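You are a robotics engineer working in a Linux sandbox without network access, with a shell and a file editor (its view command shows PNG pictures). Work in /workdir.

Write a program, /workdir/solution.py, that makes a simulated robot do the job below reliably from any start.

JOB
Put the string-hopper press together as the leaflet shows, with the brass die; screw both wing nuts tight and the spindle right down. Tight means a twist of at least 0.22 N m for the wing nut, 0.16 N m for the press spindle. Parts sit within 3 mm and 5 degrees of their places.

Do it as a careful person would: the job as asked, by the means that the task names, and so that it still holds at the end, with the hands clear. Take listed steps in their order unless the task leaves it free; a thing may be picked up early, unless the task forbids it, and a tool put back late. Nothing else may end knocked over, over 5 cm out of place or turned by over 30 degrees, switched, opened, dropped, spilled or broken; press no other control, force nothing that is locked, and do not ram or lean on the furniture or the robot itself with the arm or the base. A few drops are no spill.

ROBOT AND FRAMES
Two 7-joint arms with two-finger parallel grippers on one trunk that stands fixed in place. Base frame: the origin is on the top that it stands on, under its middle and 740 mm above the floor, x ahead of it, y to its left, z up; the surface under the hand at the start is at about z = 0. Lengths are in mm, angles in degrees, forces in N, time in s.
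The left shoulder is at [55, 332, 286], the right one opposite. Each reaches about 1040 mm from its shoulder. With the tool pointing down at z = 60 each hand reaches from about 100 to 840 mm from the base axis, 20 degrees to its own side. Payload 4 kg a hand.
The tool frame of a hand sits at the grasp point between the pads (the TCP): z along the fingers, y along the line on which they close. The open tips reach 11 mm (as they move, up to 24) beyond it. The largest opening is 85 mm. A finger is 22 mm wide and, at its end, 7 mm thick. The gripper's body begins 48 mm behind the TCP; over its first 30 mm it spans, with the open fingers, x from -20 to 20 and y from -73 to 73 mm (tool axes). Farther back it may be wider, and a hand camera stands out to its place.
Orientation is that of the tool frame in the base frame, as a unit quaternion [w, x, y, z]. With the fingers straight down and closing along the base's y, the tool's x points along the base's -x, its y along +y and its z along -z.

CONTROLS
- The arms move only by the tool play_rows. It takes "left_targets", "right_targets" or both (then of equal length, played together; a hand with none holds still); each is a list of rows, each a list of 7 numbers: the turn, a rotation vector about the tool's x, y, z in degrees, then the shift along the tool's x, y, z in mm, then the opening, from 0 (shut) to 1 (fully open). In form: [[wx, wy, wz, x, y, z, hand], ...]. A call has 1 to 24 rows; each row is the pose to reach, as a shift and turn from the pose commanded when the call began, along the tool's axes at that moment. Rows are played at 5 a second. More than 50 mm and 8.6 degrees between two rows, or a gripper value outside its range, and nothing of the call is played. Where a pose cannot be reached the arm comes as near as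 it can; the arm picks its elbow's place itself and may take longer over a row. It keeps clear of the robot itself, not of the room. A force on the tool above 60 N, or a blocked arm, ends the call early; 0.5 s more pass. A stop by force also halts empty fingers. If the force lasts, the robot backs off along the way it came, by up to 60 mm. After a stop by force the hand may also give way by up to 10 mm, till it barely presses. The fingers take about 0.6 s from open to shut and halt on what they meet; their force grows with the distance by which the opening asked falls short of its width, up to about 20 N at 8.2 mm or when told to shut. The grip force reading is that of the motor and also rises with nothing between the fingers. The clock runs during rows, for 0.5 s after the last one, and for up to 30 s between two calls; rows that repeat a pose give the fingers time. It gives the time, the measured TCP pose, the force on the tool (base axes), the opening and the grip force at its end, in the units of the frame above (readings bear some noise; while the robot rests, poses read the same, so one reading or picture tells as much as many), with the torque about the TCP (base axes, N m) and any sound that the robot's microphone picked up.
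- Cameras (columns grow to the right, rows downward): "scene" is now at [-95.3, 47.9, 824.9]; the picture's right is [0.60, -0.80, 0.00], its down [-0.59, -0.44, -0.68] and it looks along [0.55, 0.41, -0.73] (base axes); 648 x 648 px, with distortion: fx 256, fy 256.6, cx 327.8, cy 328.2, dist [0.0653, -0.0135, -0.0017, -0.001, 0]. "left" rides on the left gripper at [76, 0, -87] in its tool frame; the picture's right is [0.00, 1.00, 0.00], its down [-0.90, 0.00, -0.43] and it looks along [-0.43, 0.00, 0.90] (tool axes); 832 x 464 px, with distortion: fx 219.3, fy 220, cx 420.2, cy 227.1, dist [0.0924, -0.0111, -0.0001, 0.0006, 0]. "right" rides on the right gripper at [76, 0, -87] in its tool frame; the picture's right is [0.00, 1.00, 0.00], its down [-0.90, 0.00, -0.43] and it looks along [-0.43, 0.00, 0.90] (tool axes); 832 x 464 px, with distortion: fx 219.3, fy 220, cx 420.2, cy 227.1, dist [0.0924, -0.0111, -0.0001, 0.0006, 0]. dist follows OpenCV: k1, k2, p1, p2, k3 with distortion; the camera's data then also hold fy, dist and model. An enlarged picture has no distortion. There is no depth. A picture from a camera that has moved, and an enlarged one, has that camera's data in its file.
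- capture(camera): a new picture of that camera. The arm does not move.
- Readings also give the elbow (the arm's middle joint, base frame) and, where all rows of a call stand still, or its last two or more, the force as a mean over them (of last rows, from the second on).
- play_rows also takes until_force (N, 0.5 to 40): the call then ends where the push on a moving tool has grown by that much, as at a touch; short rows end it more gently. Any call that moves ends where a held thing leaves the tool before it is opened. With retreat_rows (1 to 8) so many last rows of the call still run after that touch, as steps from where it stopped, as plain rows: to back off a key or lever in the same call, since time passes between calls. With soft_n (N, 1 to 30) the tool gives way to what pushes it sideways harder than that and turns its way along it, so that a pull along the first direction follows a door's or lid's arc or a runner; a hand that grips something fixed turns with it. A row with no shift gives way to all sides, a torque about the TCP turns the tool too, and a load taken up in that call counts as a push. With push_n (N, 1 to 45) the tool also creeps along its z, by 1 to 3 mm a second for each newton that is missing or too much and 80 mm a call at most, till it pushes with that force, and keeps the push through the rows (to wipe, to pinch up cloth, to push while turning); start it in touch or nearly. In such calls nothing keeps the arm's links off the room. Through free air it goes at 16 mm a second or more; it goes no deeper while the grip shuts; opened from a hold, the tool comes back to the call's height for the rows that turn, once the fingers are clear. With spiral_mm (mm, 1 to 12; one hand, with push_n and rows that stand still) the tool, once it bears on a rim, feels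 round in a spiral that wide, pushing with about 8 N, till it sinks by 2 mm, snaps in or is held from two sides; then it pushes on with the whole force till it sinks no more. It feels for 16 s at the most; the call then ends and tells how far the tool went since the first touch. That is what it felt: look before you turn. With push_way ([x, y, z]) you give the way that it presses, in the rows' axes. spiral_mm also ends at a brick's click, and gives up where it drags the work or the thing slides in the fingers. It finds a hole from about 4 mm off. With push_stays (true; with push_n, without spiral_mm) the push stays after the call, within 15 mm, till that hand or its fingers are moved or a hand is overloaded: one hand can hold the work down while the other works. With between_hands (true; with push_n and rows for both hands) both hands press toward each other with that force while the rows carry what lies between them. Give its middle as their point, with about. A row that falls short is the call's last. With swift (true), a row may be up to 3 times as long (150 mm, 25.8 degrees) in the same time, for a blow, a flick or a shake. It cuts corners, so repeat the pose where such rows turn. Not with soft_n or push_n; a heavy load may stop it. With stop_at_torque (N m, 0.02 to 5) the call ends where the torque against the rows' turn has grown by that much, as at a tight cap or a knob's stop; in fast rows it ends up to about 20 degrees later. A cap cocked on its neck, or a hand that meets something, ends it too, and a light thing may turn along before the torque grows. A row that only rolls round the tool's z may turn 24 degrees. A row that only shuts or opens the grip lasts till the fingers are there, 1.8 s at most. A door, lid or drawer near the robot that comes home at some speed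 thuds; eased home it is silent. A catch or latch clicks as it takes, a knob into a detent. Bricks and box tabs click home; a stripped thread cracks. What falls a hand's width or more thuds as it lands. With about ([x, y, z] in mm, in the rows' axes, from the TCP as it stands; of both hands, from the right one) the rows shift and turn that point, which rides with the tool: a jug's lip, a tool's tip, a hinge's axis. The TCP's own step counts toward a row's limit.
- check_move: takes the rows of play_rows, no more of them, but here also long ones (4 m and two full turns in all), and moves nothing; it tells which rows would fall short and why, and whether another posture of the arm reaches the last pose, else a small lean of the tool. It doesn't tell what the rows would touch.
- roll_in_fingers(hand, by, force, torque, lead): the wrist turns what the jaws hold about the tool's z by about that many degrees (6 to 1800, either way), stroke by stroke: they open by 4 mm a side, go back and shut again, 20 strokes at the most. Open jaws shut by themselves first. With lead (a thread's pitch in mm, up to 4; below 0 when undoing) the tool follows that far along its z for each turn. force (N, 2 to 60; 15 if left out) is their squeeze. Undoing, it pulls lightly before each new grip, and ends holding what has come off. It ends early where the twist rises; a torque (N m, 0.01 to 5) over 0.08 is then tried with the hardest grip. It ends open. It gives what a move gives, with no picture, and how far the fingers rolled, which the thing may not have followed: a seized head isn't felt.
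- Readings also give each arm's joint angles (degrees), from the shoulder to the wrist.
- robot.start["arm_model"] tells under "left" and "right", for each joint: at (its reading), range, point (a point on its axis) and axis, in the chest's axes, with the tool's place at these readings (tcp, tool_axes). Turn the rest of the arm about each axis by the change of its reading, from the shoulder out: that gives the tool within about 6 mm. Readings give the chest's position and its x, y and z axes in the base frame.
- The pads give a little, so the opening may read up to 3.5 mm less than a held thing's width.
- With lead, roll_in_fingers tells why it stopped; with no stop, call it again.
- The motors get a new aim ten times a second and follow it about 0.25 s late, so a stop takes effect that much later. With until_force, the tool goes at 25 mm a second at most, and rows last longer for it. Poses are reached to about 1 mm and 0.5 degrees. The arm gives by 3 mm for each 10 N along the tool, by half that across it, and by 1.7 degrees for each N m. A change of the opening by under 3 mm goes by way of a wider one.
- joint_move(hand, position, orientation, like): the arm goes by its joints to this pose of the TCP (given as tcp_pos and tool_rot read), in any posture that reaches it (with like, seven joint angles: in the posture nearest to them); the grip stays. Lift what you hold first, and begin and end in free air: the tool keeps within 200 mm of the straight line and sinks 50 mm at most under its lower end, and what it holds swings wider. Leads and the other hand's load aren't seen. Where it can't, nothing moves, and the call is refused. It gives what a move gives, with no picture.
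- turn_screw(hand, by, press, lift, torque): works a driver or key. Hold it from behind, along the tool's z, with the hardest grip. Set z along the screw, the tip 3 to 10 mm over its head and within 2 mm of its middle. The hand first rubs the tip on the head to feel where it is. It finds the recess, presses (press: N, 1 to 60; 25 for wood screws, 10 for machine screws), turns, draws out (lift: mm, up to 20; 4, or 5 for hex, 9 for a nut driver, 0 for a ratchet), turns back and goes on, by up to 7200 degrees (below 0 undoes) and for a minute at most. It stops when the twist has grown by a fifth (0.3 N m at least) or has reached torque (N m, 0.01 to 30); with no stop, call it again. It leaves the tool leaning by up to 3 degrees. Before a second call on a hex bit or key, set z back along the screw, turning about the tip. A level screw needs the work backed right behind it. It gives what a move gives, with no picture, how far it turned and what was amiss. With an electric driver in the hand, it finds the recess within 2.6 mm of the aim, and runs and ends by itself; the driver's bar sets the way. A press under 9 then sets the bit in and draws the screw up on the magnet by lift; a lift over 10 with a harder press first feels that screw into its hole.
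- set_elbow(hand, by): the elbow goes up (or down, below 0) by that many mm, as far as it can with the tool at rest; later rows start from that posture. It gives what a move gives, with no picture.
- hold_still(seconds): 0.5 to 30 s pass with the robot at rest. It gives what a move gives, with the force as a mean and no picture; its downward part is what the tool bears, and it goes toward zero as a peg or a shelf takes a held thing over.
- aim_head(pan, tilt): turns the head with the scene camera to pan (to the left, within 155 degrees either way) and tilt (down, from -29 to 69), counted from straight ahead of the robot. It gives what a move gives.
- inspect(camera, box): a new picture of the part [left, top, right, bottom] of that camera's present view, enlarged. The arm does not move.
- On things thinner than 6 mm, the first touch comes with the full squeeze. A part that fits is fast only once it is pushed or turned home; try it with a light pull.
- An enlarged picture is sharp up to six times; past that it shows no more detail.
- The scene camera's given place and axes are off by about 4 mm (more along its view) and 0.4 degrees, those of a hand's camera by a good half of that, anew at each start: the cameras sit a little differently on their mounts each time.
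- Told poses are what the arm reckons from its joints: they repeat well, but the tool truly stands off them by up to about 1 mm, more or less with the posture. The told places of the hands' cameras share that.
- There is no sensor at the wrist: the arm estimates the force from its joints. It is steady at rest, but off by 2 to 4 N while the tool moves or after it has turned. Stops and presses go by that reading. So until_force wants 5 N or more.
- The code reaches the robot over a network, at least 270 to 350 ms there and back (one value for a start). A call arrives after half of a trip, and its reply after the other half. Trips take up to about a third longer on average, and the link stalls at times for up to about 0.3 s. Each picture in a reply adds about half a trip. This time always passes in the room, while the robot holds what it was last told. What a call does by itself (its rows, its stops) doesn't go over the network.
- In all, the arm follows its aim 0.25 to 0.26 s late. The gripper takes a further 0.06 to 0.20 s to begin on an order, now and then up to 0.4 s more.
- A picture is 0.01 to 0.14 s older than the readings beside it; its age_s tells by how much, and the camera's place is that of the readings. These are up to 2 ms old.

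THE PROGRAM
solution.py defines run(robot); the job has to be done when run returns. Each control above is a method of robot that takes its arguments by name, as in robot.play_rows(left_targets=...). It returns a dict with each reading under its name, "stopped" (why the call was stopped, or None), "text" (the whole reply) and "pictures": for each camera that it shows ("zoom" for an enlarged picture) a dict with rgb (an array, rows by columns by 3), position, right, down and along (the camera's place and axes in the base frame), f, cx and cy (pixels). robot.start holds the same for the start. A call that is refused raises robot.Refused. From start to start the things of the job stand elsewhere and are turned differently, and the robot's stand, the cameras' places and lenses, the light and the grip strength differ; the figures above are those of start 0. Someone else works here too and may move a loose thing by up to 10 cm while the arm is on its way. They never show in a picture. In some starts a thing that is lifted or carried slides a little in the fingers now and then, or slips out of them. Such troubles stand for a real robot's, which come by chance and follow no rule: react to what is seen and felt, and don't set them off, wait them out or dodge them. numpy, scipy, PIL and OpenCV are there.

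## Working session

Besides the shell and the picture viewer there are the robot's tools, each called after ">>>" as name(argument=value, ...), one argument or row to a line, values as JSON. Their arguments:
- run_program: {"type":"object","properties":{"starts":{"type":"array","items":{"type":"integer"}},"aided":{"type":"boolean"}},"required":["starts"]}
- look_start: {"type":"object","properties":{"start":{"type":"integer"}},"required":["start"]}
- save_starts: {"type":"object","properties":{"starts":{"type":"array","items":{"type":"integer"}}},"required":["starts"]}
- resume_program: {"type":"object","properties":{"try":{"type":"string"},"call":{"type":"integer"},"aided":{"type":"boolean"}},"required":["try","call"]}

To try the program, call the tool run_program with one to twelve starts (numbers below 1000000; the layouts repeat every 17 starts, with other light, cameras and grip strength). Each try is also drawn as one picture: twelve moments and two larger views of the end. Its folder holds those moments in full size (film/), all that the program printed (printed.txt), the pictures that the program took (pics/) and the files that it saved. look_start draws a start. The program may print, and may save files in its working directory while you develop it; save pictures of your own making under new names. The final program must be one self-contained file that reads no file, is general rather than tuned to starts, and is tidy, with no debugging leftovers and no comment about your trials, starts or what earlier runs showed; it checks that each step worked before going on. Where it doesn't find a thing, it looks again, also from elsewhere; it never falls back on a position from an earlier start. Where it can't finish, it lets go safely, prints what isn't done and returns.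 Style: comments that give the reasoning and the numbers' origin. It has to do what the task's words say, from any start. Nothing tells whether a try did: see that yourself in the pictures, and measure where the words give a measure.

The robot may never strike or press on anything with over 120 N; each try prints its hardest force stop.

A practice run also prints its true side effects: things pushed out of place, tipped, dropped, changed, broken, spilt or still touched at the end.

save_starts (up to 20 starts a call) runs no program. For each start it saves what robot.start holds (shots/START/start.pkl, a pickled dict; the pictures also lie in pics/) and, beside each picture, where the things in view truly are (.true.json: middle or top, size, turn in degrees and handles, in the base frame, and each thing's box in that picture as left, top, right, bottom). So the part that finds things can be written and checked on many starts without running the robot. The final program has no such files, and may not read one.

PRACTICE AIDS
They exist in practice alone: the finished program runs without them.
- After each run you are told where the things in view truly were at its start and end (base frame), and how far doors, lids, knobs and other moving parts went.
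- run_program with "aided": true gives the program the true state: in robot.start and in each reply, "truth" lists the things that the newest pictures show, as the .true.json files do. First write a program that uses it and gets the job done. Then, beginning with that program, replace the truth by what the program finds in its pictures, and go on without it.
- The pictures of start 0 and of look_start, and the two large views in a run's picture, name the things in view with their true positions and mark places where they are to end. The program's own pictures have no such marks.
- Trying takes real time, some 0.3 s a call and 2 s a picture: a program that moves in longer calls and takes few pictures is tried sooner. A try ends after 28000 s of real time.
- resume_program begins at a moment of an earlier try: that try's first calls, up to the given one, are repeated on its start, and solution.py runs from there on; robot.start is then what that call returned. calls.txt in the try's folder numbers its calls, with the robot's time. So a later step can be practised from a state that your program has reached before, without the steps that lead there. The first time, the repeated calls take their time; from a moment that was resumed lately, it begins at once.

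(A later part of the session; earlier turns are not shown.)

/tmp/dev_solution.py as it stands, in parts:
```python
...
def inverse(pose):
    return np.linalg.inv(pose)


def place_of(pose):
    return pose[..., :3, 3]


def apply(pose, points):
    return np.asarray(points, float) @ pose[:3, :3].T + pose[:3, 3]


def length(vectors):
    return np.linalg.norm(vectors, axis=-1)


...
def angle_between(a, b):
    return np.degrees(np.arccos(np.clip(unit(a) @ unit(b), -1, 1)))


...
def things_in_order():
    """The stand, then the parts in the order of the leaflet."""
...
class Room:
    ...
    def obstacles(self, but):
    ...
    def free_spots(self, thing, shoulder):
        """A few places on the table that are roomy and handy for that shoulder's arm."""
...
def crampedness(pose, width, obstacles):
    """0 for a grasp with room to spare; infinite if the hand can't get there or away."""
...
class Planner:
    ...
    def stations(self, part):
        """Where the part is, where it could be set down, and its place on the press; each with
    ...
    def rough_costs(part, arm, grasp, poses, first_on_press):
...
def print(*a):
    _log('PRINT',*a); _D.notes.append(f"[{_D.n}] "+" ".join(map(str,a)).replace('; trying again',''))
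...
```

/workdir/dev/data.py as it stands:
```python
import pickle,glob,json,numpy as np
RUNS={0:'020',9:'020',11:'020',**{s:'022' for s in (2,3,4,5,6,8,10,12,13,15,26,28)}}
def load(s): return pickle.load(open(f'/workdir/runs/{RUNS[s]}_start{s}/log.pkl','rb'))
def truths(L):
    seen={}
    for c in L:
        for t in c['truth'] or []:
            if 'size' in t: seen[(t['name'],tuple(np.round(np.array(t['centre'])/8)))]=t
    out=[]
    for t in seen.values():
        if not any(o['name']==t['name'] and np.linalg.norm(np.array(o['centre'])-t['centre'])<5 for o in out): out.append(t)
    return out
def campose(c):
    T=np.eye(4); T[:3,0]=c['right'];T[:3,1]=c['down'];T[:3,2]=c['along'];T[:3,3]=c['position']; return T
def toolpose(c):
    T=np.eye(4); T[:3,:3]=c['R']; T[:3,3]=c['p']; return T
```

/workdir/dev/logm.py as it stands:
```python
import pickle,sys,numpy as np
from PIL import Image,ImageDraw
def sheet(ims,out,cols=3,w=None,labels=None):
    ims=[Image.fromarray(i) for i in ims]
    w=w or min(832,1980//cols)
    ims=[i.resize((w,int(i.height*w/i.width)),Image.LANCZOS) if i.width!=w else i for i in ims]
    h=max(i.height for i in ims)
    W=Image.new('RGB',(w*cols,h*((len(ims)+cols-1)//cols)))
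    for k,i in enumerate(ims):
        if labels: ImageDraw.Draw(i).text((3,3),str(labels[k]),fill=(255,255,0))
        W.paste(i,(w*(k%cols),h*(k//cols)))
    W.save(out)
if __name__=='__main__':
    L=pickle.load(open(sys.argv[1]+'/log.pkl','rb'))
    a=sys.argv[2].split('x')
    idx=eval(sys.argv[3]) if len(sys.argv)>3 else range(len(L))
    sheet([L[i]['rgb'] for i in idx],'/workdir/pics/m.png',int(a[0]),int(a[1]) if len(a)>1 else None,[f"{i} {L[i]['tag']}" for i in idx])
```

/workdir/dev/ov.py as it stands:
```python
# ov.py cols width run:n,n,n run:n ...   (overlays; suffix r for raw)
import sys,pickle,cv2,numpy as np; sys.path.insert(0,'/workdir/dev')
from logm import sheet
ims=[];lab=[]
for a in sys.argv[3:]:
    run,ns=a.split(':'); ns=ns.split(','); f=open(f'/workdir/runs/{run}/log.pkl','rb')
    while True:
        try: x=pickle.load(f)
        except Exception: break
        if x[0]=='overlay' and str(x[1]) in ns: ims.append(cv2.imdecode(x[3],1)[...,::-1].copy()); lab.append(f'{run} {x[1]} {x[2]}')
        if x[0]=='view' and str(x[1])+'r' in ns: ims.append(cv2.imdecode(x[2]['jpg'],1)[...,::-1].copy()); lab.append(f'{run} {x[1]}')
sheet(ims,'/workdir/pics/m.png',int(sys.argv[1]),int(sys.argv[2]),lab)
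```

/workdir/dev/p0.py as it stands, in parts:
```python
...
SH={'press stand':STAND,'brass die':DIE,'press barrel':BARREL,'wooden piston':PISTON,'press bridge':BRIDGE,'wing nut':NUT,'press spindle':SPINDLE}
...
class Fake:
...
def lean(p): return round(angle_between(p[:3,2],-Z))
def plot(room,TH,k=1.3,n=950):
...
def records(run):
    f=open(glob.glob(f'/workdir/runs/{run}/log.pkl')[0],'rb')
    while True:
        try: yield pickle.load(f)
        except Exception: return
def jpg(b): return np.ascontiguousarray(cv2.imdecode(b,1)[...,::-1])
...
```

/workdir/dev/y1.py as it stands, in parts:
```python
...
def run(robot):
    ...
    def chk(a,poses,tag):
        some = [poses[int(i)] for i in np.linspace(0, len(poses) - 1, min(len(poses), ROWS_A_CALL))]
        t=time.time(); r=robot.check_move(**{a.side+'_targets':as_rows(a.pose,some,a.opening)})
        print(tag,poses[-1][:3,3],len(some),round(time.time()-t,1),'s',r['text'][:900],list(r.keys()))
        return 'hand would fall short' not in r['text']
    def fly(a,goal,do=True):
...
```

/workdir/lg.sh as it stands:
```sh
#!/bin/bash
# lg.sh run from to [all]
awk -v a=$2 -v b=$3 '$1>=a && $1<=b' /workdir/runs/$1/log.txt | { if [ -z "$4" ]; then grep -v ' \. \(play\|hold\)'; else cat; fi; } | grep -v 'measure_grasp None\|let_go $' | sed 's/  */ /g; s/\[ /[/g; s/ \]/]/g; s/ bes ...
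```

View /workdir/pics/m.png

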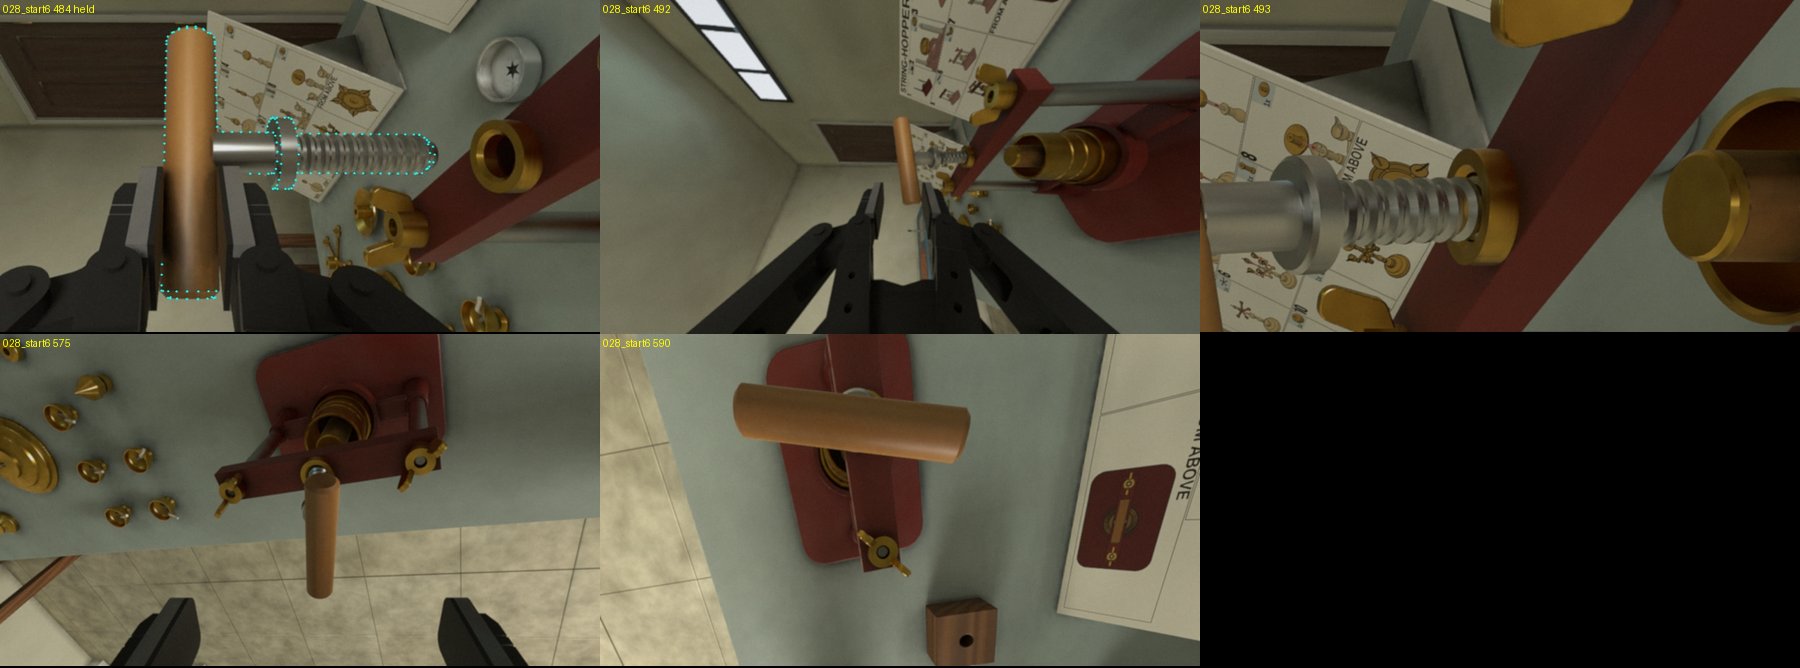

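```bash
cd /workdir; ./lg.sh 028_start3 541 560 1 | grep -v 'put\|insert\|recover' | cut -c1-190; for s in 4 5 8 9 11 12; do echo -n "$s "; ./lg.sh 028_start$s 0 3000 1 | awk '/mount spindle/{f=1} f&&/next_move/{m=$0} f&&/measure_grasp ->/{print m; print; exit}' | cut -c1-200; done;  python3 dev/ov.py 3 600 028_start3:544,545,557,567
```

```text
 541 1132.2 . play [328.6 391.5 190.2] F [-2. 3.2 -3.7] T [0.06 -0.25 0.17] w 13.7 q [17 28 -2 113 29 77 -73]
 542 1136.7 . play [378.4 523.3 245.2] F [-0.1 2.7 -2.4] T [0.25 -0.02 0.22] w 13.2 q [3 43 -12 108 57 98 21]
 543 1138.0 . hold [378.4 523.7 244.9] F [-0.8 2.3 -2.7] T [0.38 -0.05 0.02] w 13.2 q [3 43 -12 108 57 98 21]
 544 1138.0 measure_grasp -> moved [0. 1. 1.2] [2. 0.1 -0.] [374.3 533.7 212.4] h-158.6 l3.6 m0.57 s0.27 p39 n2 | true [374. 536. 257.] y-165.0 t4 err [-0.5 0.4 0.3]
 545 1138.0 measure_stand -> [372.3 537.6 -0.] h36.0 l0.3 m0.72 s0.29 p405 n2 | true [373. 538. 97.] y-144.0 t0 err [-1. -0.1 -0.]
 546 1141.2 . play [378.2 523.3 224.2] F [-1.3 0.9 -1.3] T [0.29 -0.02 -0.09] w 13.2 q [4 47 -11 109 58 97 17]
 547 1142.6 . play [377.5 522.5 224.] F [-0.7 2.3 -1.6] T [0.23 -0.02 -0.03] w 13.2 q [4 47 -11 109 58 97 17]
 548 1144.1 . play [377.7 522.4 224.8] F [0.3 2.6 -3.] T [0.45 -0.08 0.12] w 13.2 q [4 47 -11 109 58 97 17]
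 549 1145.7 . play [377.3 523.1 222.4] F [-0.8 0.4 -1.1] T [-0.12 0.04 -0.11] w 13.2 q [4 47 -10 109 58 97 16] stopped in row 3 (left hand): the force on the tool changed by as much as was a
 549 1145.7 PRINT spindle: it met something on its way in; trying again
 550 1147.0 . hold [377.3 523.1 222.4] F [-1. 0.4 -0.9] T [-0.18 0.08 -0.13] w 13.2 q [4 47 -10 109 58 97 16]
 551 1148.4 . play [377.7 522.3 237.6] F [-1.2 -2.4 -2.4] T [0.05 0.03 -0.33] w 13.2 q [4 45 -10 109 58 98 18]
 552 1148.4 next_move -> left w13.4 c0.0 [306.8 261. 29.2] h134.5 l161.3 => [361.8 551.6 208.4] h125.6 l103.0 True
 554 1153.5 . play [209.8 431.4 295.8] F [-2.8 1.3 -3.5] T [-0.23 0.26 0.52] w 13.2 q [-25 33 13 100 0 113 4]
 555 1157.2 . play [361.8 552.3 245.5] F [-2.4 1. -1.1] T [-0.1 0.11 0.37] w 13.2 q [-69 47 10 100 -53 104 -22]
 556 1158.7 . hold [362. 551.8 245.7] F [-1.5 1.1 -1.2] T [-0.2 0.12 0.25] w 13.2 q [-69 47 10 100 -53 104 -22]
 557 1158.7 measure_grasp -> moved [-0.7 -0. 0.1] [0.1 0.4 0.1] [374.4 535.7 215.3] h36.5 l3.9 m0.51 s0.30 p37 n2 | true [369. 542. 259.] y24.0 t2 err [6.6 -9.1 1.2]
 558 1158.7 measure_stand -> [372.1 537.7 -0.1] h36.4 l0.2 m0.70 s0.29 p403 n2 | true [373. 538. 97.] y-144.0 t0 err [-0.6 -0.5 -0.1]
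 559 1161.9 . play [362.8 551. 224.1] F [-2.6 1.3 0.6] T [0.2 0.34 0.42] w 13.2 q [-69 49 10 100 -53 102 -20]
 560 1163.5 . play [362.8 551.1 222.8] F [0.9 0.5 -0.5] T [-0.2 -0.26 0.03] w 13.2 q [-69 49 10 100 -53 102 -19] stopped in row 3 (left hand): the force on the tool changed by as much as was
 560 1163.5 PRINT spindle: it met something on its way in; trying again
4  636 1195.1 next_move -> left w13.4 c0.0 [252.7 9.6 26.9] h70.7 l148.9 => [221.1 -213.8 214.2] h-14.4 l119.8 True
 641 1208.3 measure_grasp -> moved [-2.4 1. -1.2] [2.4 0.5 -2.1] [232.7 -216.9 212.] h72.6 l2.5 m0.77 s0.72 p165 n2 | true [234. -217. 257.] y72.0 t3 err [0.7 0. -0.]
5  540 1050.3 next_move -> left w13.4 c0.0 [402.9 804.6 26.6] h30.3 l143.9 => [381.2 588.7 214.] h-75.8 l120.0 True
 545 1064.0 measure_grasp -> moved [-0.1 0.5 0.3] [1.3 0.5 -0.] [378. 601.6 214.2] h-166.2 l1.4 m0.52 s0.23 p28 n2 | true [378. 601. 259.] y-167.0 t0 err [-0.8 1.4 0.2]
8  587 1143.7 next_move -> left w13.4 c0.0 [328.6 263.8 32.8] h49.6 l174.2 => [351.2 601.7 201.6] h-150.9 l90.1 True
 592 1156.5 measure_grasp -> moved [-0.3 0.1 0.3] [0.3 0.2 -0.2] [368.4 591.8 214.7] h61.1 l0.2 m0.52 s0.32 p41 n2 | true [368. 592. 260.] y61.0 t0 err [0.6 -0.2 -0.3]
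9  424 860.4 next_move -> right w13.4 c0.0 [-81.7 -639.9 26.5] h0.2 l143.6 => [193.9 -411.9 214.1] h-96.0 l120.1 True
 429 870.8 measure_grasp -> moved [0.3 0.3 -0.] [1.4 0.1 -0.1] [195.1 -398.5 216.3] h174.2 l1.3 m0.54 s0.23 p30 n2 | true [194. -399. 261.] y174.0 t0 err [0.9 1.5 0.3]
11  516 1008.0 next_move -> left w18 c3 [246. 392.6 74.6] h-150.9 l126.7 => [376.3 480.2 258.3] h-120.8 l90.1 True
 520 1015.0 measure_grasp -> moved [0.8 -0.6 -0.] [0.1 -0.6 -1.2] [397.5 496.8 214.9] h88.1 l0.9 m0.85 s0.23 p58 n2 | true [396. 497. 260.] y89.0 t1 err [1.7 -0.9 -0.1]
12  419 817.1 next_move -> right w13.4 c0.0 [335.6 214.3 29.9] h150.8 l159.2 => [390.2 499.6 208.5] h-135.3 l105.3 True
 424 827.8 measure_grasp -> moved [-0.1 0.2 0.2] [0.5 0.3 0.2] [402.1 509.8 214.7] h133.1 l0.6 m0.50 s0.31 p36 n2 | true [402. 510. 260.] y134.0 t1 err [0. 0.3 -0.3]
```

View /workdir/pics/m.png

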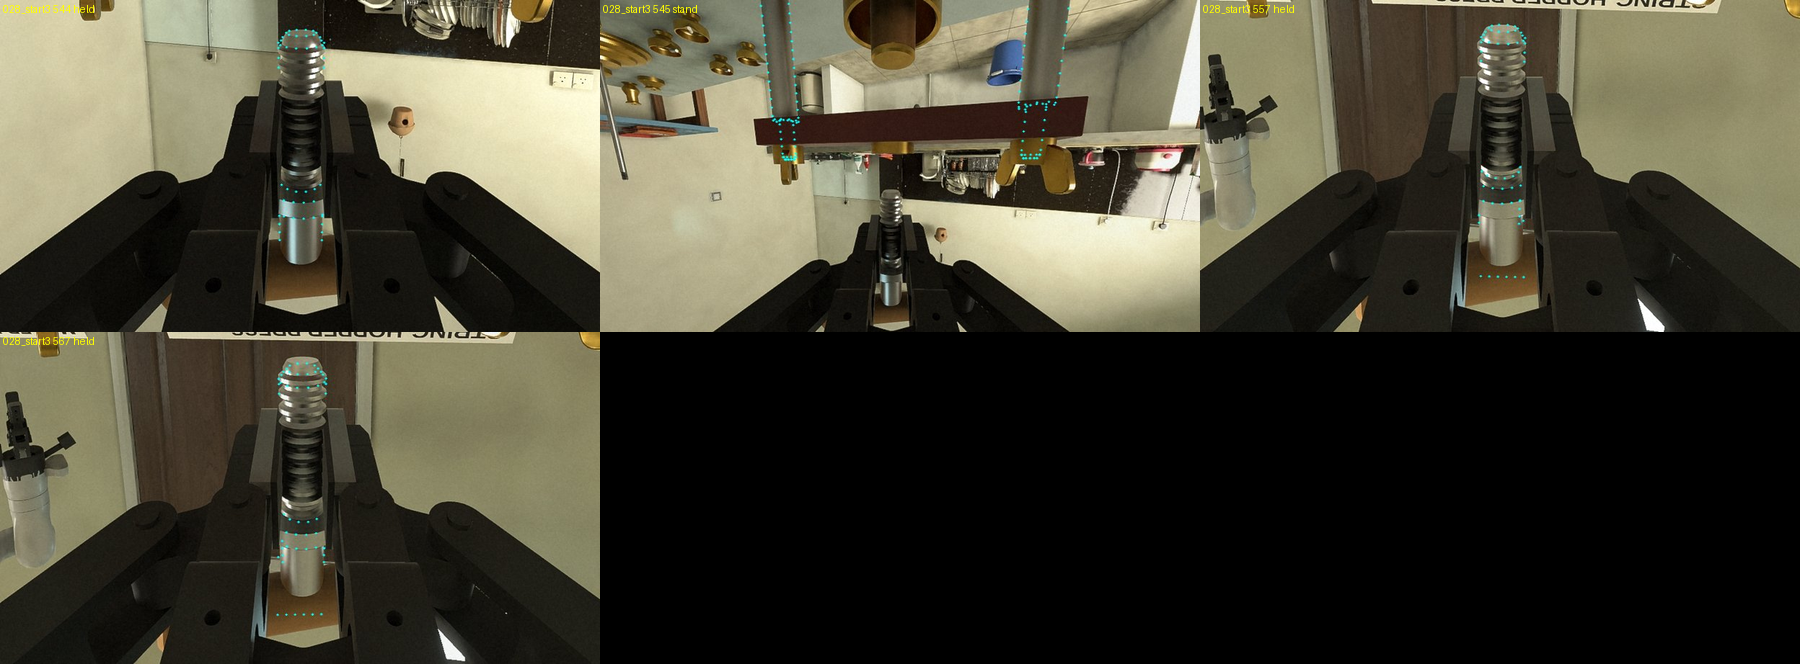

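```bash
cd /workdir; ./lg.sh 028_start2 140 3000 1 | awk '/mount wing/{f=1} f' | grep -B7 -A22 'PRINT.*left the tool' | grep -v 'hold\|insert\|put\|recover' | cut -c1-180 | head -24;  ./lg.sh 028_start2 140 3000 | grep 'wing nut True' | tail -5 | cut -c1-180; echo; ./lg.sh 028_start13 140 3000 1 | awk '/mount wing/{f=1} f' | head -8 | cut -c1-260; grep -m3 refused runs/028_start13/log.txt | cut -c100-400
```

```text
 199 282.9 . play [447. 309. 25.4] F [-1.1 0. 2.1] T [-0.03 -0.29 0.01] w 32.7 q [1 38 -3 117 5 25 -39]
 200 284.3 . play [447. 308.8 26.6] F [-0.3 0.8 2.4] T [-0.14 -0.19 -0.03] w 18.6 q [1 37 -3 117 5 26 -39]
 201 284.3 next_move -> left w19 c0.0 [447. 308.8 26.6] h30.5 l179.6 => [396.9 560.6 217.9] h127.2 l179.7 True
 203 287.5 . play [447.7 313. 185.2] F [-0.6 0.8 1.2] T [-0.18 -0.18 -0.14] w 0.0 q [-2 19 -7 108 3 53 -38] stopped in row 8 (left hand): the held thing left the tool; the commande
 203 287.5 PRINT wing nut: stopped in row 8 (left hand): the held thing left the tool; the commanded pose is now the measured one; trying again
 205 290.0 . play [447.5 311.3 184.9] F [-1. -1.2 0.8] T [0.12 -0.24 -0.03] w 14.1 q [-2 19 -7 108 3 53 -38]
 206 291.4 . play [447.6 311.4 214.5] F [-0.7 0.6 0.4] T [-0.05 -0.03 -0.26] w 14.1 q [-2 17 -7 105 3 58 -37]
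 206 291.4 search wing nut
 208 292.7 recognise -> wing nut False [459.4 294.8 10.] h73.6 l93.6 m0.20 s1.00 p-12 n18 | true [475. 282. 9.] y144.0 t90 err [-3.8 9.2 0.3]
 210 292.7 recognise -> wing nut False [190.3 514.4 -0.3] h8.9 l0.2 m0.82 s0.68 p76 n15 | true [192. 515. 12.] y9.0 t0 err [-1.7 -0.6 -0.]
 211 292.7 recognise -> wing nut True [467.6 272.8 9.1] h143.7 l90.3 m0.74 s1.00 p114 n15 | true [475. 282. 9.] y144.0 t90 err [-0.2 0.8 0.]
 211 292.7 next_move -> ? AttributeError("'NoneType' object has no attribute 'arm'")
 211 292.7 PRINT wing nut: the hands find no way to move it; trying again
 213 300.0 . play [446.4 311.1 244.6] F [-0.7 0.7 0.3] T [0.02 -0.09 -0.27] w 14.1 q [-2 14 -7 102 2 63 -37]
 213 300.0 search wing nut
 215 301.3 recognise -> wing nut True [467.4 272.6 8.8] h143.7 l90.3 m0.71 s1.00 p107 n16 | true [475. 282. 9.] y144.0 t90 err [-0.3 0.6 -0.2]
 215 301.3 next_move -> ? AttributeError("'NoneType' object has no attribute 'arm'")
 215 301.3 PRINT wing nut: the hands find no way to move it; trying again
 217 305.2 . play [447.1 310.9 274.3] F [-1.2 -0.1 0.2] T [0.05 -0.15 -0.29] w 14.1 q [-2 13 -7 98 2 69 -36]
 243 338.6 recognise -> wing nut True [467.1 272.4 8.1] h143.5 l90.3 m0.73 s1.00 p112 n16 | true [475. 282. 9.] y144.0 t90 err [-0.6 0.3 -1.]
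 247 343.7 recognise -> wing nut True [467.2 272.2 8.] h143.5 l90.2 m0.72 s1.00 p111 n16 | true [475. 282. 9.] y144.0 t90 err [-0.5 0.1 -1.1]
 251 349.0 recognise -> wing nut True [467.2 272.3 8.] h143.4 l90.2 m0.68 s1.00 p101 n16 | true [475. 282. 9.] y144.0 t90 err [-0.5 0.2 -1.1]
 255 354.4 recognise -> wing nut True [467. 272.4 7.8] h143.5 l90.2 m0.71 s1.00 p108 n16 | true [475. 282. 9.] y144.0 t90 err [-0.6 0.5 0.1]
 259 359.3 recognise -> wing nut True [467. 272.3 7.6] h143.5 l90.1 m0.69 s1.00 p104 n16 | true [475. 282. 9.] y144.0 t90 err [-0.6 0.3 -0.2]

 168 245.6 mount wing nut checkpoint 168
 168 245.6 next_move -> ? AttributeError("'NoneType' object has no attribute 'arm'")
 168 245.6 PRINT wing nut: the hands find no way to move it; trying again
 168 245.6 recover 
 169 249.6 . hold [371.8 544.9 240.5] F [-0.4 -0.1 -1.2] T [0.01 0.1 -0.16] w 40.8 q [-26 14 11 104 -3 63 1]
 170 251.0 . play [371.7 545. 270.7] F [-0.5 0.3 -0.6] T [-0.01 0.07 -0.26] w 40.8 q [-25 12 12 100 -2 68 0]
 170 251.0 search wing nut
 171 252.3 . hold [371.7 545.1 270.2] F [-0.6 0.2 -0.4] T [-0.01 -0.03 -0.24] w 40.8 q [-25 12 12 100 -2 68 0]
```

```bash
cd /workdir; cat >> dev/p0.py <<'E'
def restored(run,n):
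    "room and things at the last checkpoint up to call n, with the things as at the last view up to n"
    R=[x for x in records(run) if x[1]<=n and x[0] in('state','view')]
    d=[x for x in R if x[0]=='state'][-1][2]; last=R[-1][-1]
    rb=Fake(); TH=things_in_order()
    for t,x in zip(TH,last['things']): vars(t).update(x)
    def mk(cls,x,**k): o=cls.__new__(cls); vars(o).update(x,**k); return o
    arms=[mk(Arm,x,robot=rb) for x in d['arms']]; room=mk(Room,d['room'],things=TH)
    for a in arms: a.aim=a.pose
    return rb,TH,arms,room,Planner(arms,room)
E
cat > dev/q1.py <<'E'
exec(open('/workdir/dev/p0.py').read())
ims=[]
for run,n in (('028_start2',216),('028_start13',168)):
    rb,TH,arms,room,pl=restored(run,n); ims.append(plot(room,TH,1.0,760)); print([place_of(t.pose) for t in TH[5:7]])
v=[x for x in records('028_start2') if x[0]=='view' and x[1]==209][0]; ims.append(jpg(v[2]['jpg']))
import PIL.Image; ims.append(np.array(PIL.Image.open(glob.glob('/workdir/shots/13/pics/*scene.png')[0]).convert('RGB'))[150:510])
sheet(ims,'/workdir/pics/m.png',2,760,['2','13','2','13'])
E
python3 dev/q1.py
```

```text
[array([467.6, 272.8,   9.1]), array([191.9, 514.1,  -0.2])]
[array([223. , 431.3,  -0.5]), array([182.6, 363.4,  -0.3])]
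```

View /workdir/pics/m.png

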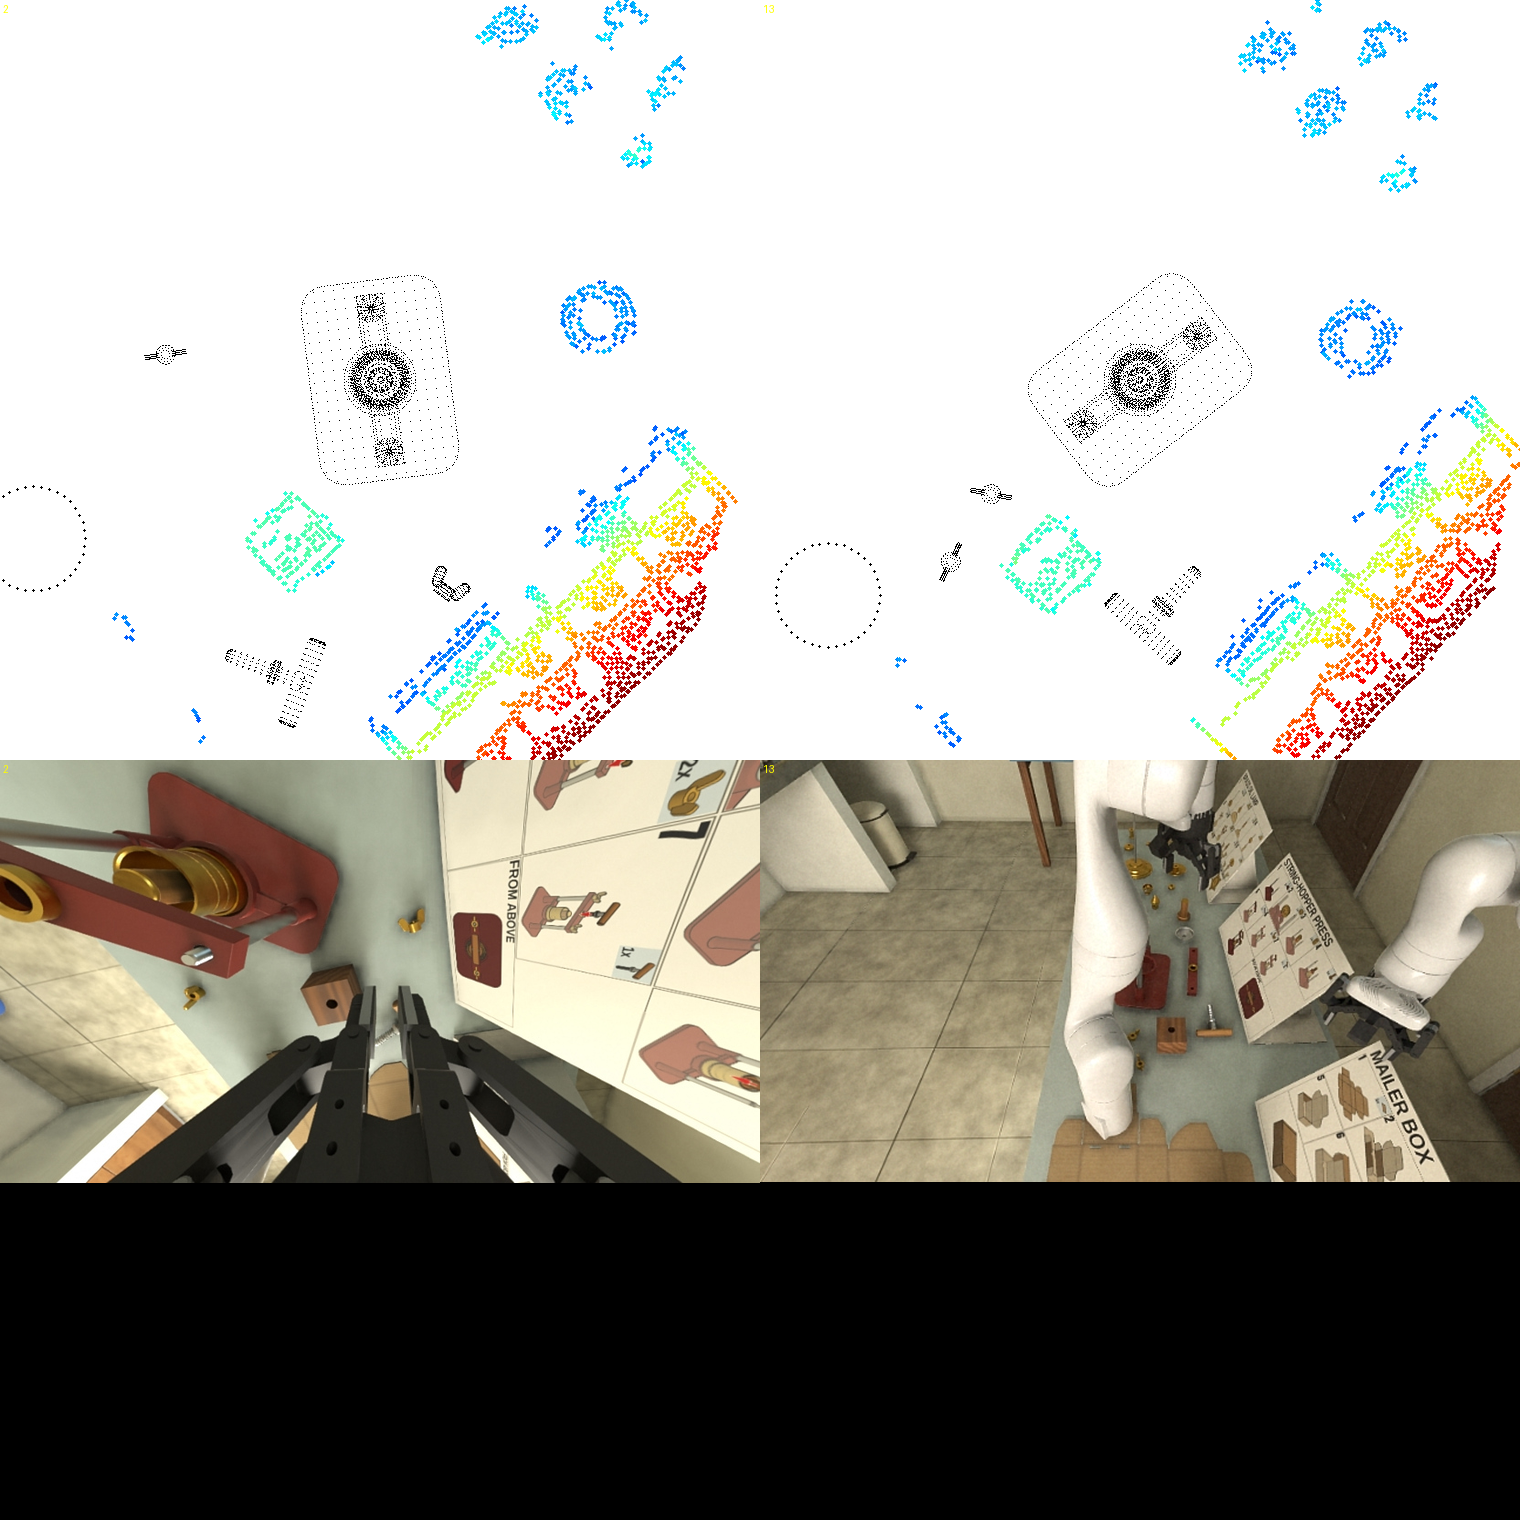

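```bash
cd /workdir; cat >> dev/p0.py <<'E'
def why(pl,part):
    room=pl.room; st=pl.stations(part); obs=np.vstack([room.obstacles(part),room.columns])
    print('spots',[[place_of(s)[:2] for s in room.free_spots(part,a.shoulder)] for a in pl.arms])
    for arm in pl.arms:
        for gi,g in enumerate(part.grasps):
            rc=pl.rough_costs(part,arm,g,st[0],len(st[0]))
            if np.isfinite(rc).any():
                cr=[crampedness(p@g.pose,g.width,obs) if np.isfinite(c) else np.nan for p,c in zip(st[0],rc)]
                mid=np.vstack(st[1:-1]); rm=pl.rough_costs(part,arm,g,mid,len(mid)); up=mid[:,2,2]>.99
                print(arm.side,gi,g.width,g.cost,'lean',lean(g.pose),rc[:4],cr[:4],'set up',rm[up].min().round(1),'set other',rm[~up].min().round(1))
E
cat > dev/q2.py <<'E'
exec(open('/workdir/dev/p0.py').read())
for run,n,k in (('028_start2',216,5),('028_start13',168,5),('028_start13',168,6)):
    rb,TH,arms,room,pl=restored(run,n); print(run,k); why(pl,TH[k])
print([(g.width,lean(g.pose)) for g in TH[5].grasps])
E
python3 dev/q2.py 2>&1 | cut -c1-170 | sed 's/array//g; s/  */ /g' | awk '/^(left|right)/{printf "%s; ", $0; next} {print "\n" $0}' | sed 's/set other/o/g; s/set up/u/g; s/left/L/g; s/right/R/g; s/lean/l/g'
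```

```text
028_start2 5

spots [[([446.3, 308.7]), ([566.3, 448.7]), ([526.3, 648.7]), ([366.3, 668.7])], [([126.3, 148.7]), ([ 46.3, 208.7]), ([206.3, 248.7]),

028_start13 5

spots [[([471.8, 425.3]), ([331.8, 205.3]), ([351.8, 725.3]), ([451.8, 725.3])], [([271.8, 225.3]), ([ 71.8, 185.3]), ([371.8, 185.3]),
L 1 19 0.0 l 15 [2.6 inf] [inf, nan] u 0.5 o inf; L 2 19 0.0 l 15 [inf 1.8] [nan, inf] u 0.4 o inf; L 3 19 0.0 l 30 [1.9 inf] [inf, nan] u 1.3 o inf; L 4 19 0.0 l 30 [inf 1.] [nan, inf] u 1.0 o inf; L 5 19 0.0 l 45 [2.6 inf] [inf, nan] u 2.1 o inf; L 6 19 0.0 l 45 [inf 1.7] [nan, inf] u 1.7 o inf; L 7 19 0.0 l 60 [3.4 inf] [inf, nan] u 3.0 o inf; L 14 41.5 3 l 15 [ 4. inf] [inf, nan] u 1.9 o inf; L 15 41.5 3 l 15 [inf 3.2] [nan, inf] u 1.9 o inf; L 16 41.5 3 l 30 [3.4 inf] [inf, nan] u 2.8 o inf; L 17 41.5 3 l 30 [inf 2.5] [nan, inf] u 2.5 o inf; L 18 41.5 3 l 45 [4.1 inf] [inf, nan] u 3.6 o inf; L 19 41.5 3 l 45 [inf 3.2] [nan, inf] u 3.2 o inf; L 20 41.5 3 l 60 [4.9 inf] [inf, nan] u 4.5 o inf; L 27 19 1 l 15 [2.5 inf] [inf, nan] u 1.0 o inf; L 28 19 1 l 15 [inf 1.7] [nan, inf] u 0.9 o inf; L 29 19 1 l 30 [2.4 inf] [inf, nan] u 1.8 o inf; L 30 19 1 l 30 [inf 1.5] [nan, inf] u 1.5 o inf; L 34 19 1 l 30 [2.5 inf] [inf, nan] u 1.8 o inf; L 35 19 1 l 30 [inf 1.6] [nan, inf] u 1.5 o inf; R 14 41.5 3 l 15 [inf 2.9] [nan, inf] u 2.9 o inf; R 15 41.5 3 l 15 [3.9 inf] [inf, nan] u 2.9 o inf; R 16 41.5 3 l 30 [inf 3.6] [nan, inf] u 3.5 o inf; R 17 41.5 3 l 30 [4.5 inf] [inf, nan] u 3.5 o inf; R 18 41.5 3 l 45 [inf 6.2] [nan, inf] u 4.3 o inf; R 19 41.5 3 l 45 [7.1 inf] [inf, nan] u 4.2 o inf; R 20 41.5 3 l 60 [inf 7.] [nan, inf] u 5.3 o inf; R 29 19 1 l 30 [inf 3.1] [nan, inf] u 2.5 o inf; R 30 19 1 l 30 [3.2 inf] [inf, nan] u 2.5 o inf; 
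028_start13 6

spots [[([331.8, 205.3]), ([471.8, 425.3]), ([351.8, 725.3]), ([451.8, 725.3])], [([271.8, 225.3]), ([ 71.8, 185.3]), ([371.8, 185.3]),
L 3 19 0.0 l 30 [inf 2.9] [nan, inf] u 1.3 o inf; L 4 19 0.0 l 30 [1.9 inf] [inf, nan] u 1.0 o inf; L 5 19 0.0 l 45 [inf 2.6] [nan, inf] u 2.1 o inf; L 6 19 0.0 l 45 [1.7 inf] [inf, nan] u 1.7 o inf; L 7 19 0.0 l 60 [inf 3.4] [nan, inf] u 3.0 o inf; L 16 41.5 3 l 30 [4.1 inf] [1.2, nan] u 2.8 o inf; L 17 41.5 3 l 30 [inf 3.2] [nan, 2] u 2.5 o inf; L 18 41.5 3 l 45 [4.1 inf] [inf, nan] u 3.6 o inf; L 19 41.5 3 l 45 [inf 3.2] [nan, inf] u 3.2 o inf; L 20 41.5 3 l 60 [4.9 inf] [inf, nan] u 4.5 o inf; L 34 19 1 l 30 [inf 2.8] [nan, inf] u 1.8 o inf; L 35 19 1 l 30 [1.9 inf] [inf, nan] u 1.5 o inf; R 0 19 0.0 l 0 [1. 1.7] [inf, inf] u 1.0 o inf; R 1 19 0.0 l 15 [1.4 inf] [inf, nan] u 1.4 o inf; R 2 19 0.0 l 15 [inf 2.1] [nan, inf] u 1.4 o inf; R 3 19 0.0 l 30 [2.7 inf] [inf, nan] u 2.0 o inf; R 4 19 0.0 l 30 [inf 3.] [nan, inf] u 2.0 o inf; R 5 19 0.0 l 45 [4.7 inf] [inf, nan] u 2.8 o inf; R 6 19 0.0 l 45 [inf 5.3] [nan, inf] u 2.7 o inf; R 7 19 0.0 l 60 [ 6. inf] [inf, nan] u 3.8 o inf; R 13 41.5 3 l 0 [2.6 2.8] [inf, 0] u 2.5 o inf; R 14 41.5 3 l 15 [3.1 inf] [0, nan] u 2.9 o inf; R 15 41.5 3 l 15 [inf 3.1] [nan, 0] u 2.9 o inf; R 16 41.5 3 l 30 [3.7 inf] [1.2, nan] u 3.5 o inf; R 17 41.5 3 l 30 [inf 3.6] [nan, 2] u 3.5 o inf; R 18 41.5 3 l 45 [4.5 inf] [inf, nan] u 4.3 o inf; R 19 41.5 3 l 45 [inf 4.2] [nan, inf] u 4.2 o inf; R 20 41.5 3 l 60 [5.3 inf] [inf, nan] u 5.3 o inf; R 26 19 1 l 0 [1.5 2.3] [inf, inf] u 1.5 o inf; R 27 19 1 l 15 [1.9 inf] [inf, nan] u 1.9 o inf; R 28 19 1 l 15 [inf 2.7] [nan, inf] u 1.9 o inf; R 29 19 1 l 30 [3.5 inf] [inf, nan] u 2.5 o inf; R 30 19 1 l 30 [inf 4.1] [nan, inf] u 2.5 o inf; R 31 19 1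 l 0 [1.5 2. ] [0, inf] u 1.5 o inf; R 32 19 1 l 15 [ 2. inf] [inf, nan] u 1.9 o inf; R 33 19 1 l 15 [inf 2.3] [nan, inf] u 1.9 o inf; R 34 19 1 l 30 [2.6 inf] [inf, nan] u 2.5 o inf; R 35 19 1 l 30 [inf 2.7] [nan, inf] u 2.5 o inf; 
[(19, 0), (19, 15), (19, 15), (19, 30), (19, 30), (19, 45), (19, 45), (19, 60), (19, 60), (19, 75), (19, 75), (19, 90), (19, 90), (41.5, 0), (41.5, 15), (41.5, 15), (41.5
```

```bash
cd /workdir; ./lg.sh 028_start4 148 262 1 | grep -v 'False\|hold\|recover\|search\|put \|insert' | awk '/refused/{if(r++%4) next} {print}' | sed 's/hand would fall short//; s/; trying again//; s/ F \[.*\] w/ w/' | cut -c1-200 | head -50
```

```text
 148 227.1 next_move -> left w24 c0.0 [184.2 -505.4 84.8] h-105.1 l150.0 => [236.2 -210.8 153.] h-105.6 l150.1 True
 150 231.1 . play [237.3 -375.9 183.5] w 0.0 q [54 51 -32 66 11 42 29] stopped in row 12 (left hand): the held thing left the tool; the commanded pose is now the measured one
 150 231.1 PRINT piston: stopped in row 12 (left hand): the held thing left the tool; the commanded pose is now the measured one
 152 233.7 . play [236.1 -375.7 182.] w 14.0 q [54 51 -32 65 11 43 29]
 153 235.1 . play [240.3 -360.2 208.6] w 14.0 q [52 48 -34 67 10 45 30]
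 157 236.4 recognise -> piston True [215.2 -413.4 20.6] h-105.2 l100.1 m0.59 s0.83 p122 n11 | true [223. -378. 18.] y-75.0 t100 err [-0.5 -0.8 -4.8]
 163 236.4 pick piston w44 [216.7 -406.9 35.4] h-102.1 l169.9
 165 245.2 . play [220.8 -389.9 134.1] w 14.0 q [70 66 -22 31 16 76 21]
 167 246.5 recognise -> piston True [215.1 -411.7 20.1] h-105.3 l100.8 m0.61 s0.91 p151 n12 | true [223. -378. 18.] y-75.0 t100 err [-0.3 0.9 -4.7]
 168 249.2 . play [219.3 -397.6 78.4] w 58.3 q [70 68 -22 35 16 68 22]
 170 250.5 recognise -> piston True [215.2 -412. 21.3] h-105.5 l100.7 m0.60 s1.00 p159 n11 | true [223. -378. 18.] y-75.0 t100 err [-0.1 0.5 -3.3]
 171 254.3 . play [216.3 -405.3 36.1] w 58.3 q [71 73 -21 33 16 67 22]
 172 256.2 . play [217. -405.1 36.3] w 43.6 q [71 72 -21 34 17 66 21]
 178 256.2 refused left : row 2 (row 2: joint 4 at its end (1 is at the shoulder); short by 22.0 mm and 0.0 degrees; another posture of the arm reaches the last pose)
 180 256.2 PRINT piston: the arm finds no way there
 182 263.4 . play [216.1 -405.3 51.5] w 43.6 q [71 72 -21 33 16 68 21]
 189 263.4 refused left : row 2 (row 2: joint 4 at its end (1 is at the shoulder); short by 34.0 mm and 1.0 degrees; another posture of the arm reaches the last pose)
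 190 263.4 PRINT piston: the arm finds no way there
 192 270.4 . play [217.1 -405.9 65.9] w 43.6 q [71 71 -21 32 16 70 22]
 200 270.4 refused left : row 1, 2, 3, 4, 5 (row 1: joint 4 at its end (1 is at the shoulder); short by 122.0 mm and 0.0 degrees; another posture of the arm reaches the last pose)
 200 270.4 PRINT piston: the arm finds no way there
 202 277.6 . play [216.6 -405.4 81.3] w 43.6 q [71 70 -21 31 16 71 22]
 204 279.6 . play [217.1 -405.6 54.7] w 43.6 q [71 72 -21 32 16 69 22]
 205 282.7 . play [217.3 -406. 36.1] w 43.6 q [71 73 -21 33 16 67 22] stopped in row 10 (left hand): the force on the tool changed by as much as was asked; the commanded pose now l
 206 284.1 . play [217. -404.6 35.9] w 58.0 q [71 72 -21 34 16 66 21]
 207 285.6 . play [219.4 -396.9 80.7] w 58.0 q [70 68 -21 36 16 68 21]
 209 286.9 recognise -> piston True [221.2 -412.9 21.1] h-105.5 l100.8 m0.62 s1.00 p164 n12 | true [227. -379. 18.] y-148.0 t100 err [0.5 0.9 -3.6]
 215 286.9 pick piston w44 [222.7 -406.2 35.9] h-100.2 l169.2
 217 294.1 . play [228.2 -387.9 134.5] w 58.0 q [69 65 -21 33 15 74 20]
 219 295.4 recognise -> piston True [221.1 -413. 19.8] h-105.3 l100.9 m0.62 s1.00 p166 n12 | true [227. -379. 18.] y-148.0 t100 err [0.3 0.8 -4.9]
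 220 298.1 . play [223.9 -398.1 78.4] w 58.0 q [70 69 -21 34 15 70 20]
 222 299.4 recognise -> piston True [221.1 -412.8 21.3] h-105.3 l100.9 m0.63 s1.00 p171 n12 | true [227. -379. 18.] y-148.0 t100 err [0.3 1. -3.5]
 223 303.3 . play [222.8 -406.8 36.1] w 58.0 q [70 73 -20 33 15 66 20]
 224 305.3 . play [222.9 -406.7 36.6] w 43.2 q [70 73 -20 33 15 66 20]
 232 305.3 PRINT piston: the arm finds no way there
 234 312.3 . play [222.5 -406.6 51.9] w 43.2 q [70 72 -20 32 15 68 20]
 240 312.3 refused left : row 2 (row 2: joint 4 at its end (1 is at the shoulder); short by 10.0 mm and 0.0 degrees; another posture of the arm reaches the last pose)
 242 312.3 PRINT piston: the arm finds no way there
 244 319.4 . play [222.8 -406.8 67.3] w 43.2 q [70 71 -20 32 15 69 20]
 251 328.8 . play [374.8 -183.4 59.6] w 43.2 q [54 48 -2 81 -6 42 39]
 252 332.1 . play [375.4 -184.8 36.8] w 43.2 q [54 51 -3 82 -6 39 40] stopped in row 11 (left hand): the force on the tool changed by as much as was asked; the commanded pose now l
 253 333.3 . play [375.4 -184.8 36.6] w 58.0 q [54 51 -3 82 -6 39 40]
 254 334.8 . play [375. -176.3 81.2] w 58.0 q [53 46 -3 82 -6 44 39]
 256 336.1 recognise -> piston True [377.7 -190.8 21.8] h-88.9 l99.8 m0.66 s1.00 p184 n11 | true [377. -156. 18.] y-146.0 t100 err [-0.1 0.6 -2.2]
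 260 336.1 pick piston w24 [376.6 -143.3 26.7] h91.3 l140.2
 262 343.4 . play [333.1 -145.1 139.3] w 58.0 q [45 36 0 98 -43 43 -6]
```

```bash
cd /workdir; cat > dev/q3.py <<'E'
exec(open('/workdir/dev/p0.py').read())
# truth against the pose believed before and after measure_grasp
TN={v.name:k for k,v in SH.items()}
import re
for run in sorted(os.path.basename(p) for a in sys.argv[1:] for p in glob.glob('/workdir/runs/'+a)):
    ns=[int(l.split()[0]) for l in open(f'/workdir/runs/{run}/log.txt') if 'measure_grasp ->' in l]
    V={x[1]:x for x in records(run) if x[0]=='view' and (x[1] in ns or x[1]-1 in ns)}
    TH=things_in_order() if 'TH' not in dir() else TH; out=[]
    for n in ns:
        r=[]
        for m in (n,n+1):
            if m not in V: continue
            _,_,pic,pose,tool,w,truth,st=V[m]
            if st['held'] is None: continue
            sh=TH[st['held']].shape; p=tool@inverse(st['grasp'][0]); mid=apply(p,sh.middle)
            t=min((t for t in truth if t['name']==TN[sh.name]),key=lambda t:length(mid-t['centre']),default=None)
            if t: r.append((tool[:3,:3].T@(t['centre']-mid),t['tilt'],angle_between(p[:3,2],Z)))
        if r and (max(length(x[0]) for x in r)>2.2 or abs(r[-1][1]-r[-1][2])>2.5): out.append(f"{n} {sh.name} "+' -> '.join(f'{x[0]} l{x[2]:.0f}' for x in r)+f' t{r[0][1]}')
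    print(run,len(ns),'; '.join(out))
E
python3 dev/q3.py '028*' '02[3-7]*' | sed 's/  */ /g; s/\[ /[/g'
```

```text
Traceback (most recent call last):
  File "/workdir/dev/q3.py", line 6, in <module>
    ns=[int(l.split()[0]) for l in open(f'/workdir/runs/{run}/log.txt') if 'measure_grasp ->' in l]
                                   ~~~~^^^^^^^^^^^^^^^^^^^^^^^^^^^^^^^^
FileNotFoundError: [Errno 2] No such file or directory: '/workdir/runs/023_start0/log.txt'
```

```bash
cd /workdir; python3 dev/q3.py '028*' '02[67]*' | sed 's/  */ /g; s/\[ /[/g' | cut -c1-600
```

```text
026_start19 5 
026_start3 0 
026_start4 0 
027_start19 6 523 spindle [0.7 0.4 -0.2] l0 -> [1.1 0.5 -1.8] l6 t1; 535 spindle [0.8 0.2 -2.5] l0 -> [0.8 0.1 -2.6] l1 t5; 552 spindle [1.2 -0. -2.4] l0 -> [0.3 -0.1 -1.8] l1 t6
028_start0 14 367 piston [-0.9 1. 2.2] l0 -> [-0.5 0.8 1.3] l1 t1; 438 piston [-0.9 0.7 2. ] l0 -> [-0.5 0.8 1.1] l1 t1
028_start10 16 146 piston [-1.5 -0.2 3.7] l0 -> [-0.7 -0.8 -0.6] l0 t1; 171 piston [-1.8 -0.3 1.5] l1 -> [-1.1 -0.3 0.5] l1 t1; 222 piston [-2. -0.3 2.1] l0 -> [-1.3 -0.2 1.3] l1 t1; 248 piston [-2.1 -0.1 1.4] l0 -> [-1.1 -0.2 0.7] l2 t1; 272 piston [-2. 0. 1.6] l0 -> [-1. -0.4 0.9] l2 t1; 298 piston [-2.1 -0.7 2.3] l1 -> [-1.4 -0.5 1.6] l1 t1; 324 piston [-2.5 -0.6 1.2] l0 -> [-1.9 -0.5 0.6] l1 t2; 348 piston [-1.9 0.2 1.5] l1 -> [-1.3 -0.1 0.7] l1 t1; 372 piston [-1.6 -0.6 1.5] l0 -> [-1.5 0.3 0.7] l1 t1; 416 piston [-1.4 0. 2. ] l0 -> [-0.5 -0.2 0.2] l1 t1; 459 piston [-2. -0.9 1.6] l0 -> [
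028_start11 7 
028_start12 7 
028_start13 4 
028_start2 4 
028_start3 10 544 spindle [2.6 -0.4 -2.9] l0 -> [3.8 -0.5 -3.2] l2 t4; 557 spindle [3.3 -0.3 -3.9] l0 -> [3.4 0. -4. ] l1 t2; 567 spindle [3.6 -0.2 -3.5] l0 -> [3.7 -0.5 -3.7] l0 t2
028_start4 7 641 spindle [-0.9 2.2 0.9] l0 -> [-0.3 0.2 -0.5] l2 t3
028_start5 7 
028_start6 9 787 spindle [-4.5 -5.2 -10.5] l0 -> [1.6 -4.3 -6.6] l8 t14
028_start8 10 
028_start9 7 
```

```bash
cd /workdir; cat > solution.py <<'E'
import numpy as np
from scipy.spatial.transform import Rotation
np.set_printoptions(precision=1,suppress=True,linewidth=200)
def run(robot):
    def show(tag,r):
        g=lambda x:np.array(r['left_'+x])
        extra=[l[:400] for l in r['text'].split('\n') if l and not l.startswith(('left_','right_','time','chest','head')) and 'joints allow' not in l]
        print(tag,round(r['time'],1),g('tcp_pos'),'F',g('ft_force'),'w',g('width'),'stopped:',r['stopped'],*extra); return r
    def tr():
        r=robot.capture(camera='left'); print([(t['centre'],t['tilt']) for t in r['truth'] if t['name']=='press spindle'])
    r=show('hold',robot.hold_still(seconds=0.5)); tr()
    R=Rotation.from_quat(np.roll(r['left_tool_rot'],-1)).as_matrix()
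    show('spiral',robot.play_rows(left_targets=[[0]*7]*2,push_n=8,spiral_mm=6,push_way=(-R[2]).tolist())); tr()
    show('hold',robot.hold_still(seconds=0.5))
    show('open',robot.play_rows(left_targets=[[0]*6+[0.33]])); tr()
    show('back',robot.play_rows(left_targets=[[0]*5+[-20,0.33]])); print('expected step',-20*R[:,2])
E
```

```text
(no output)
```

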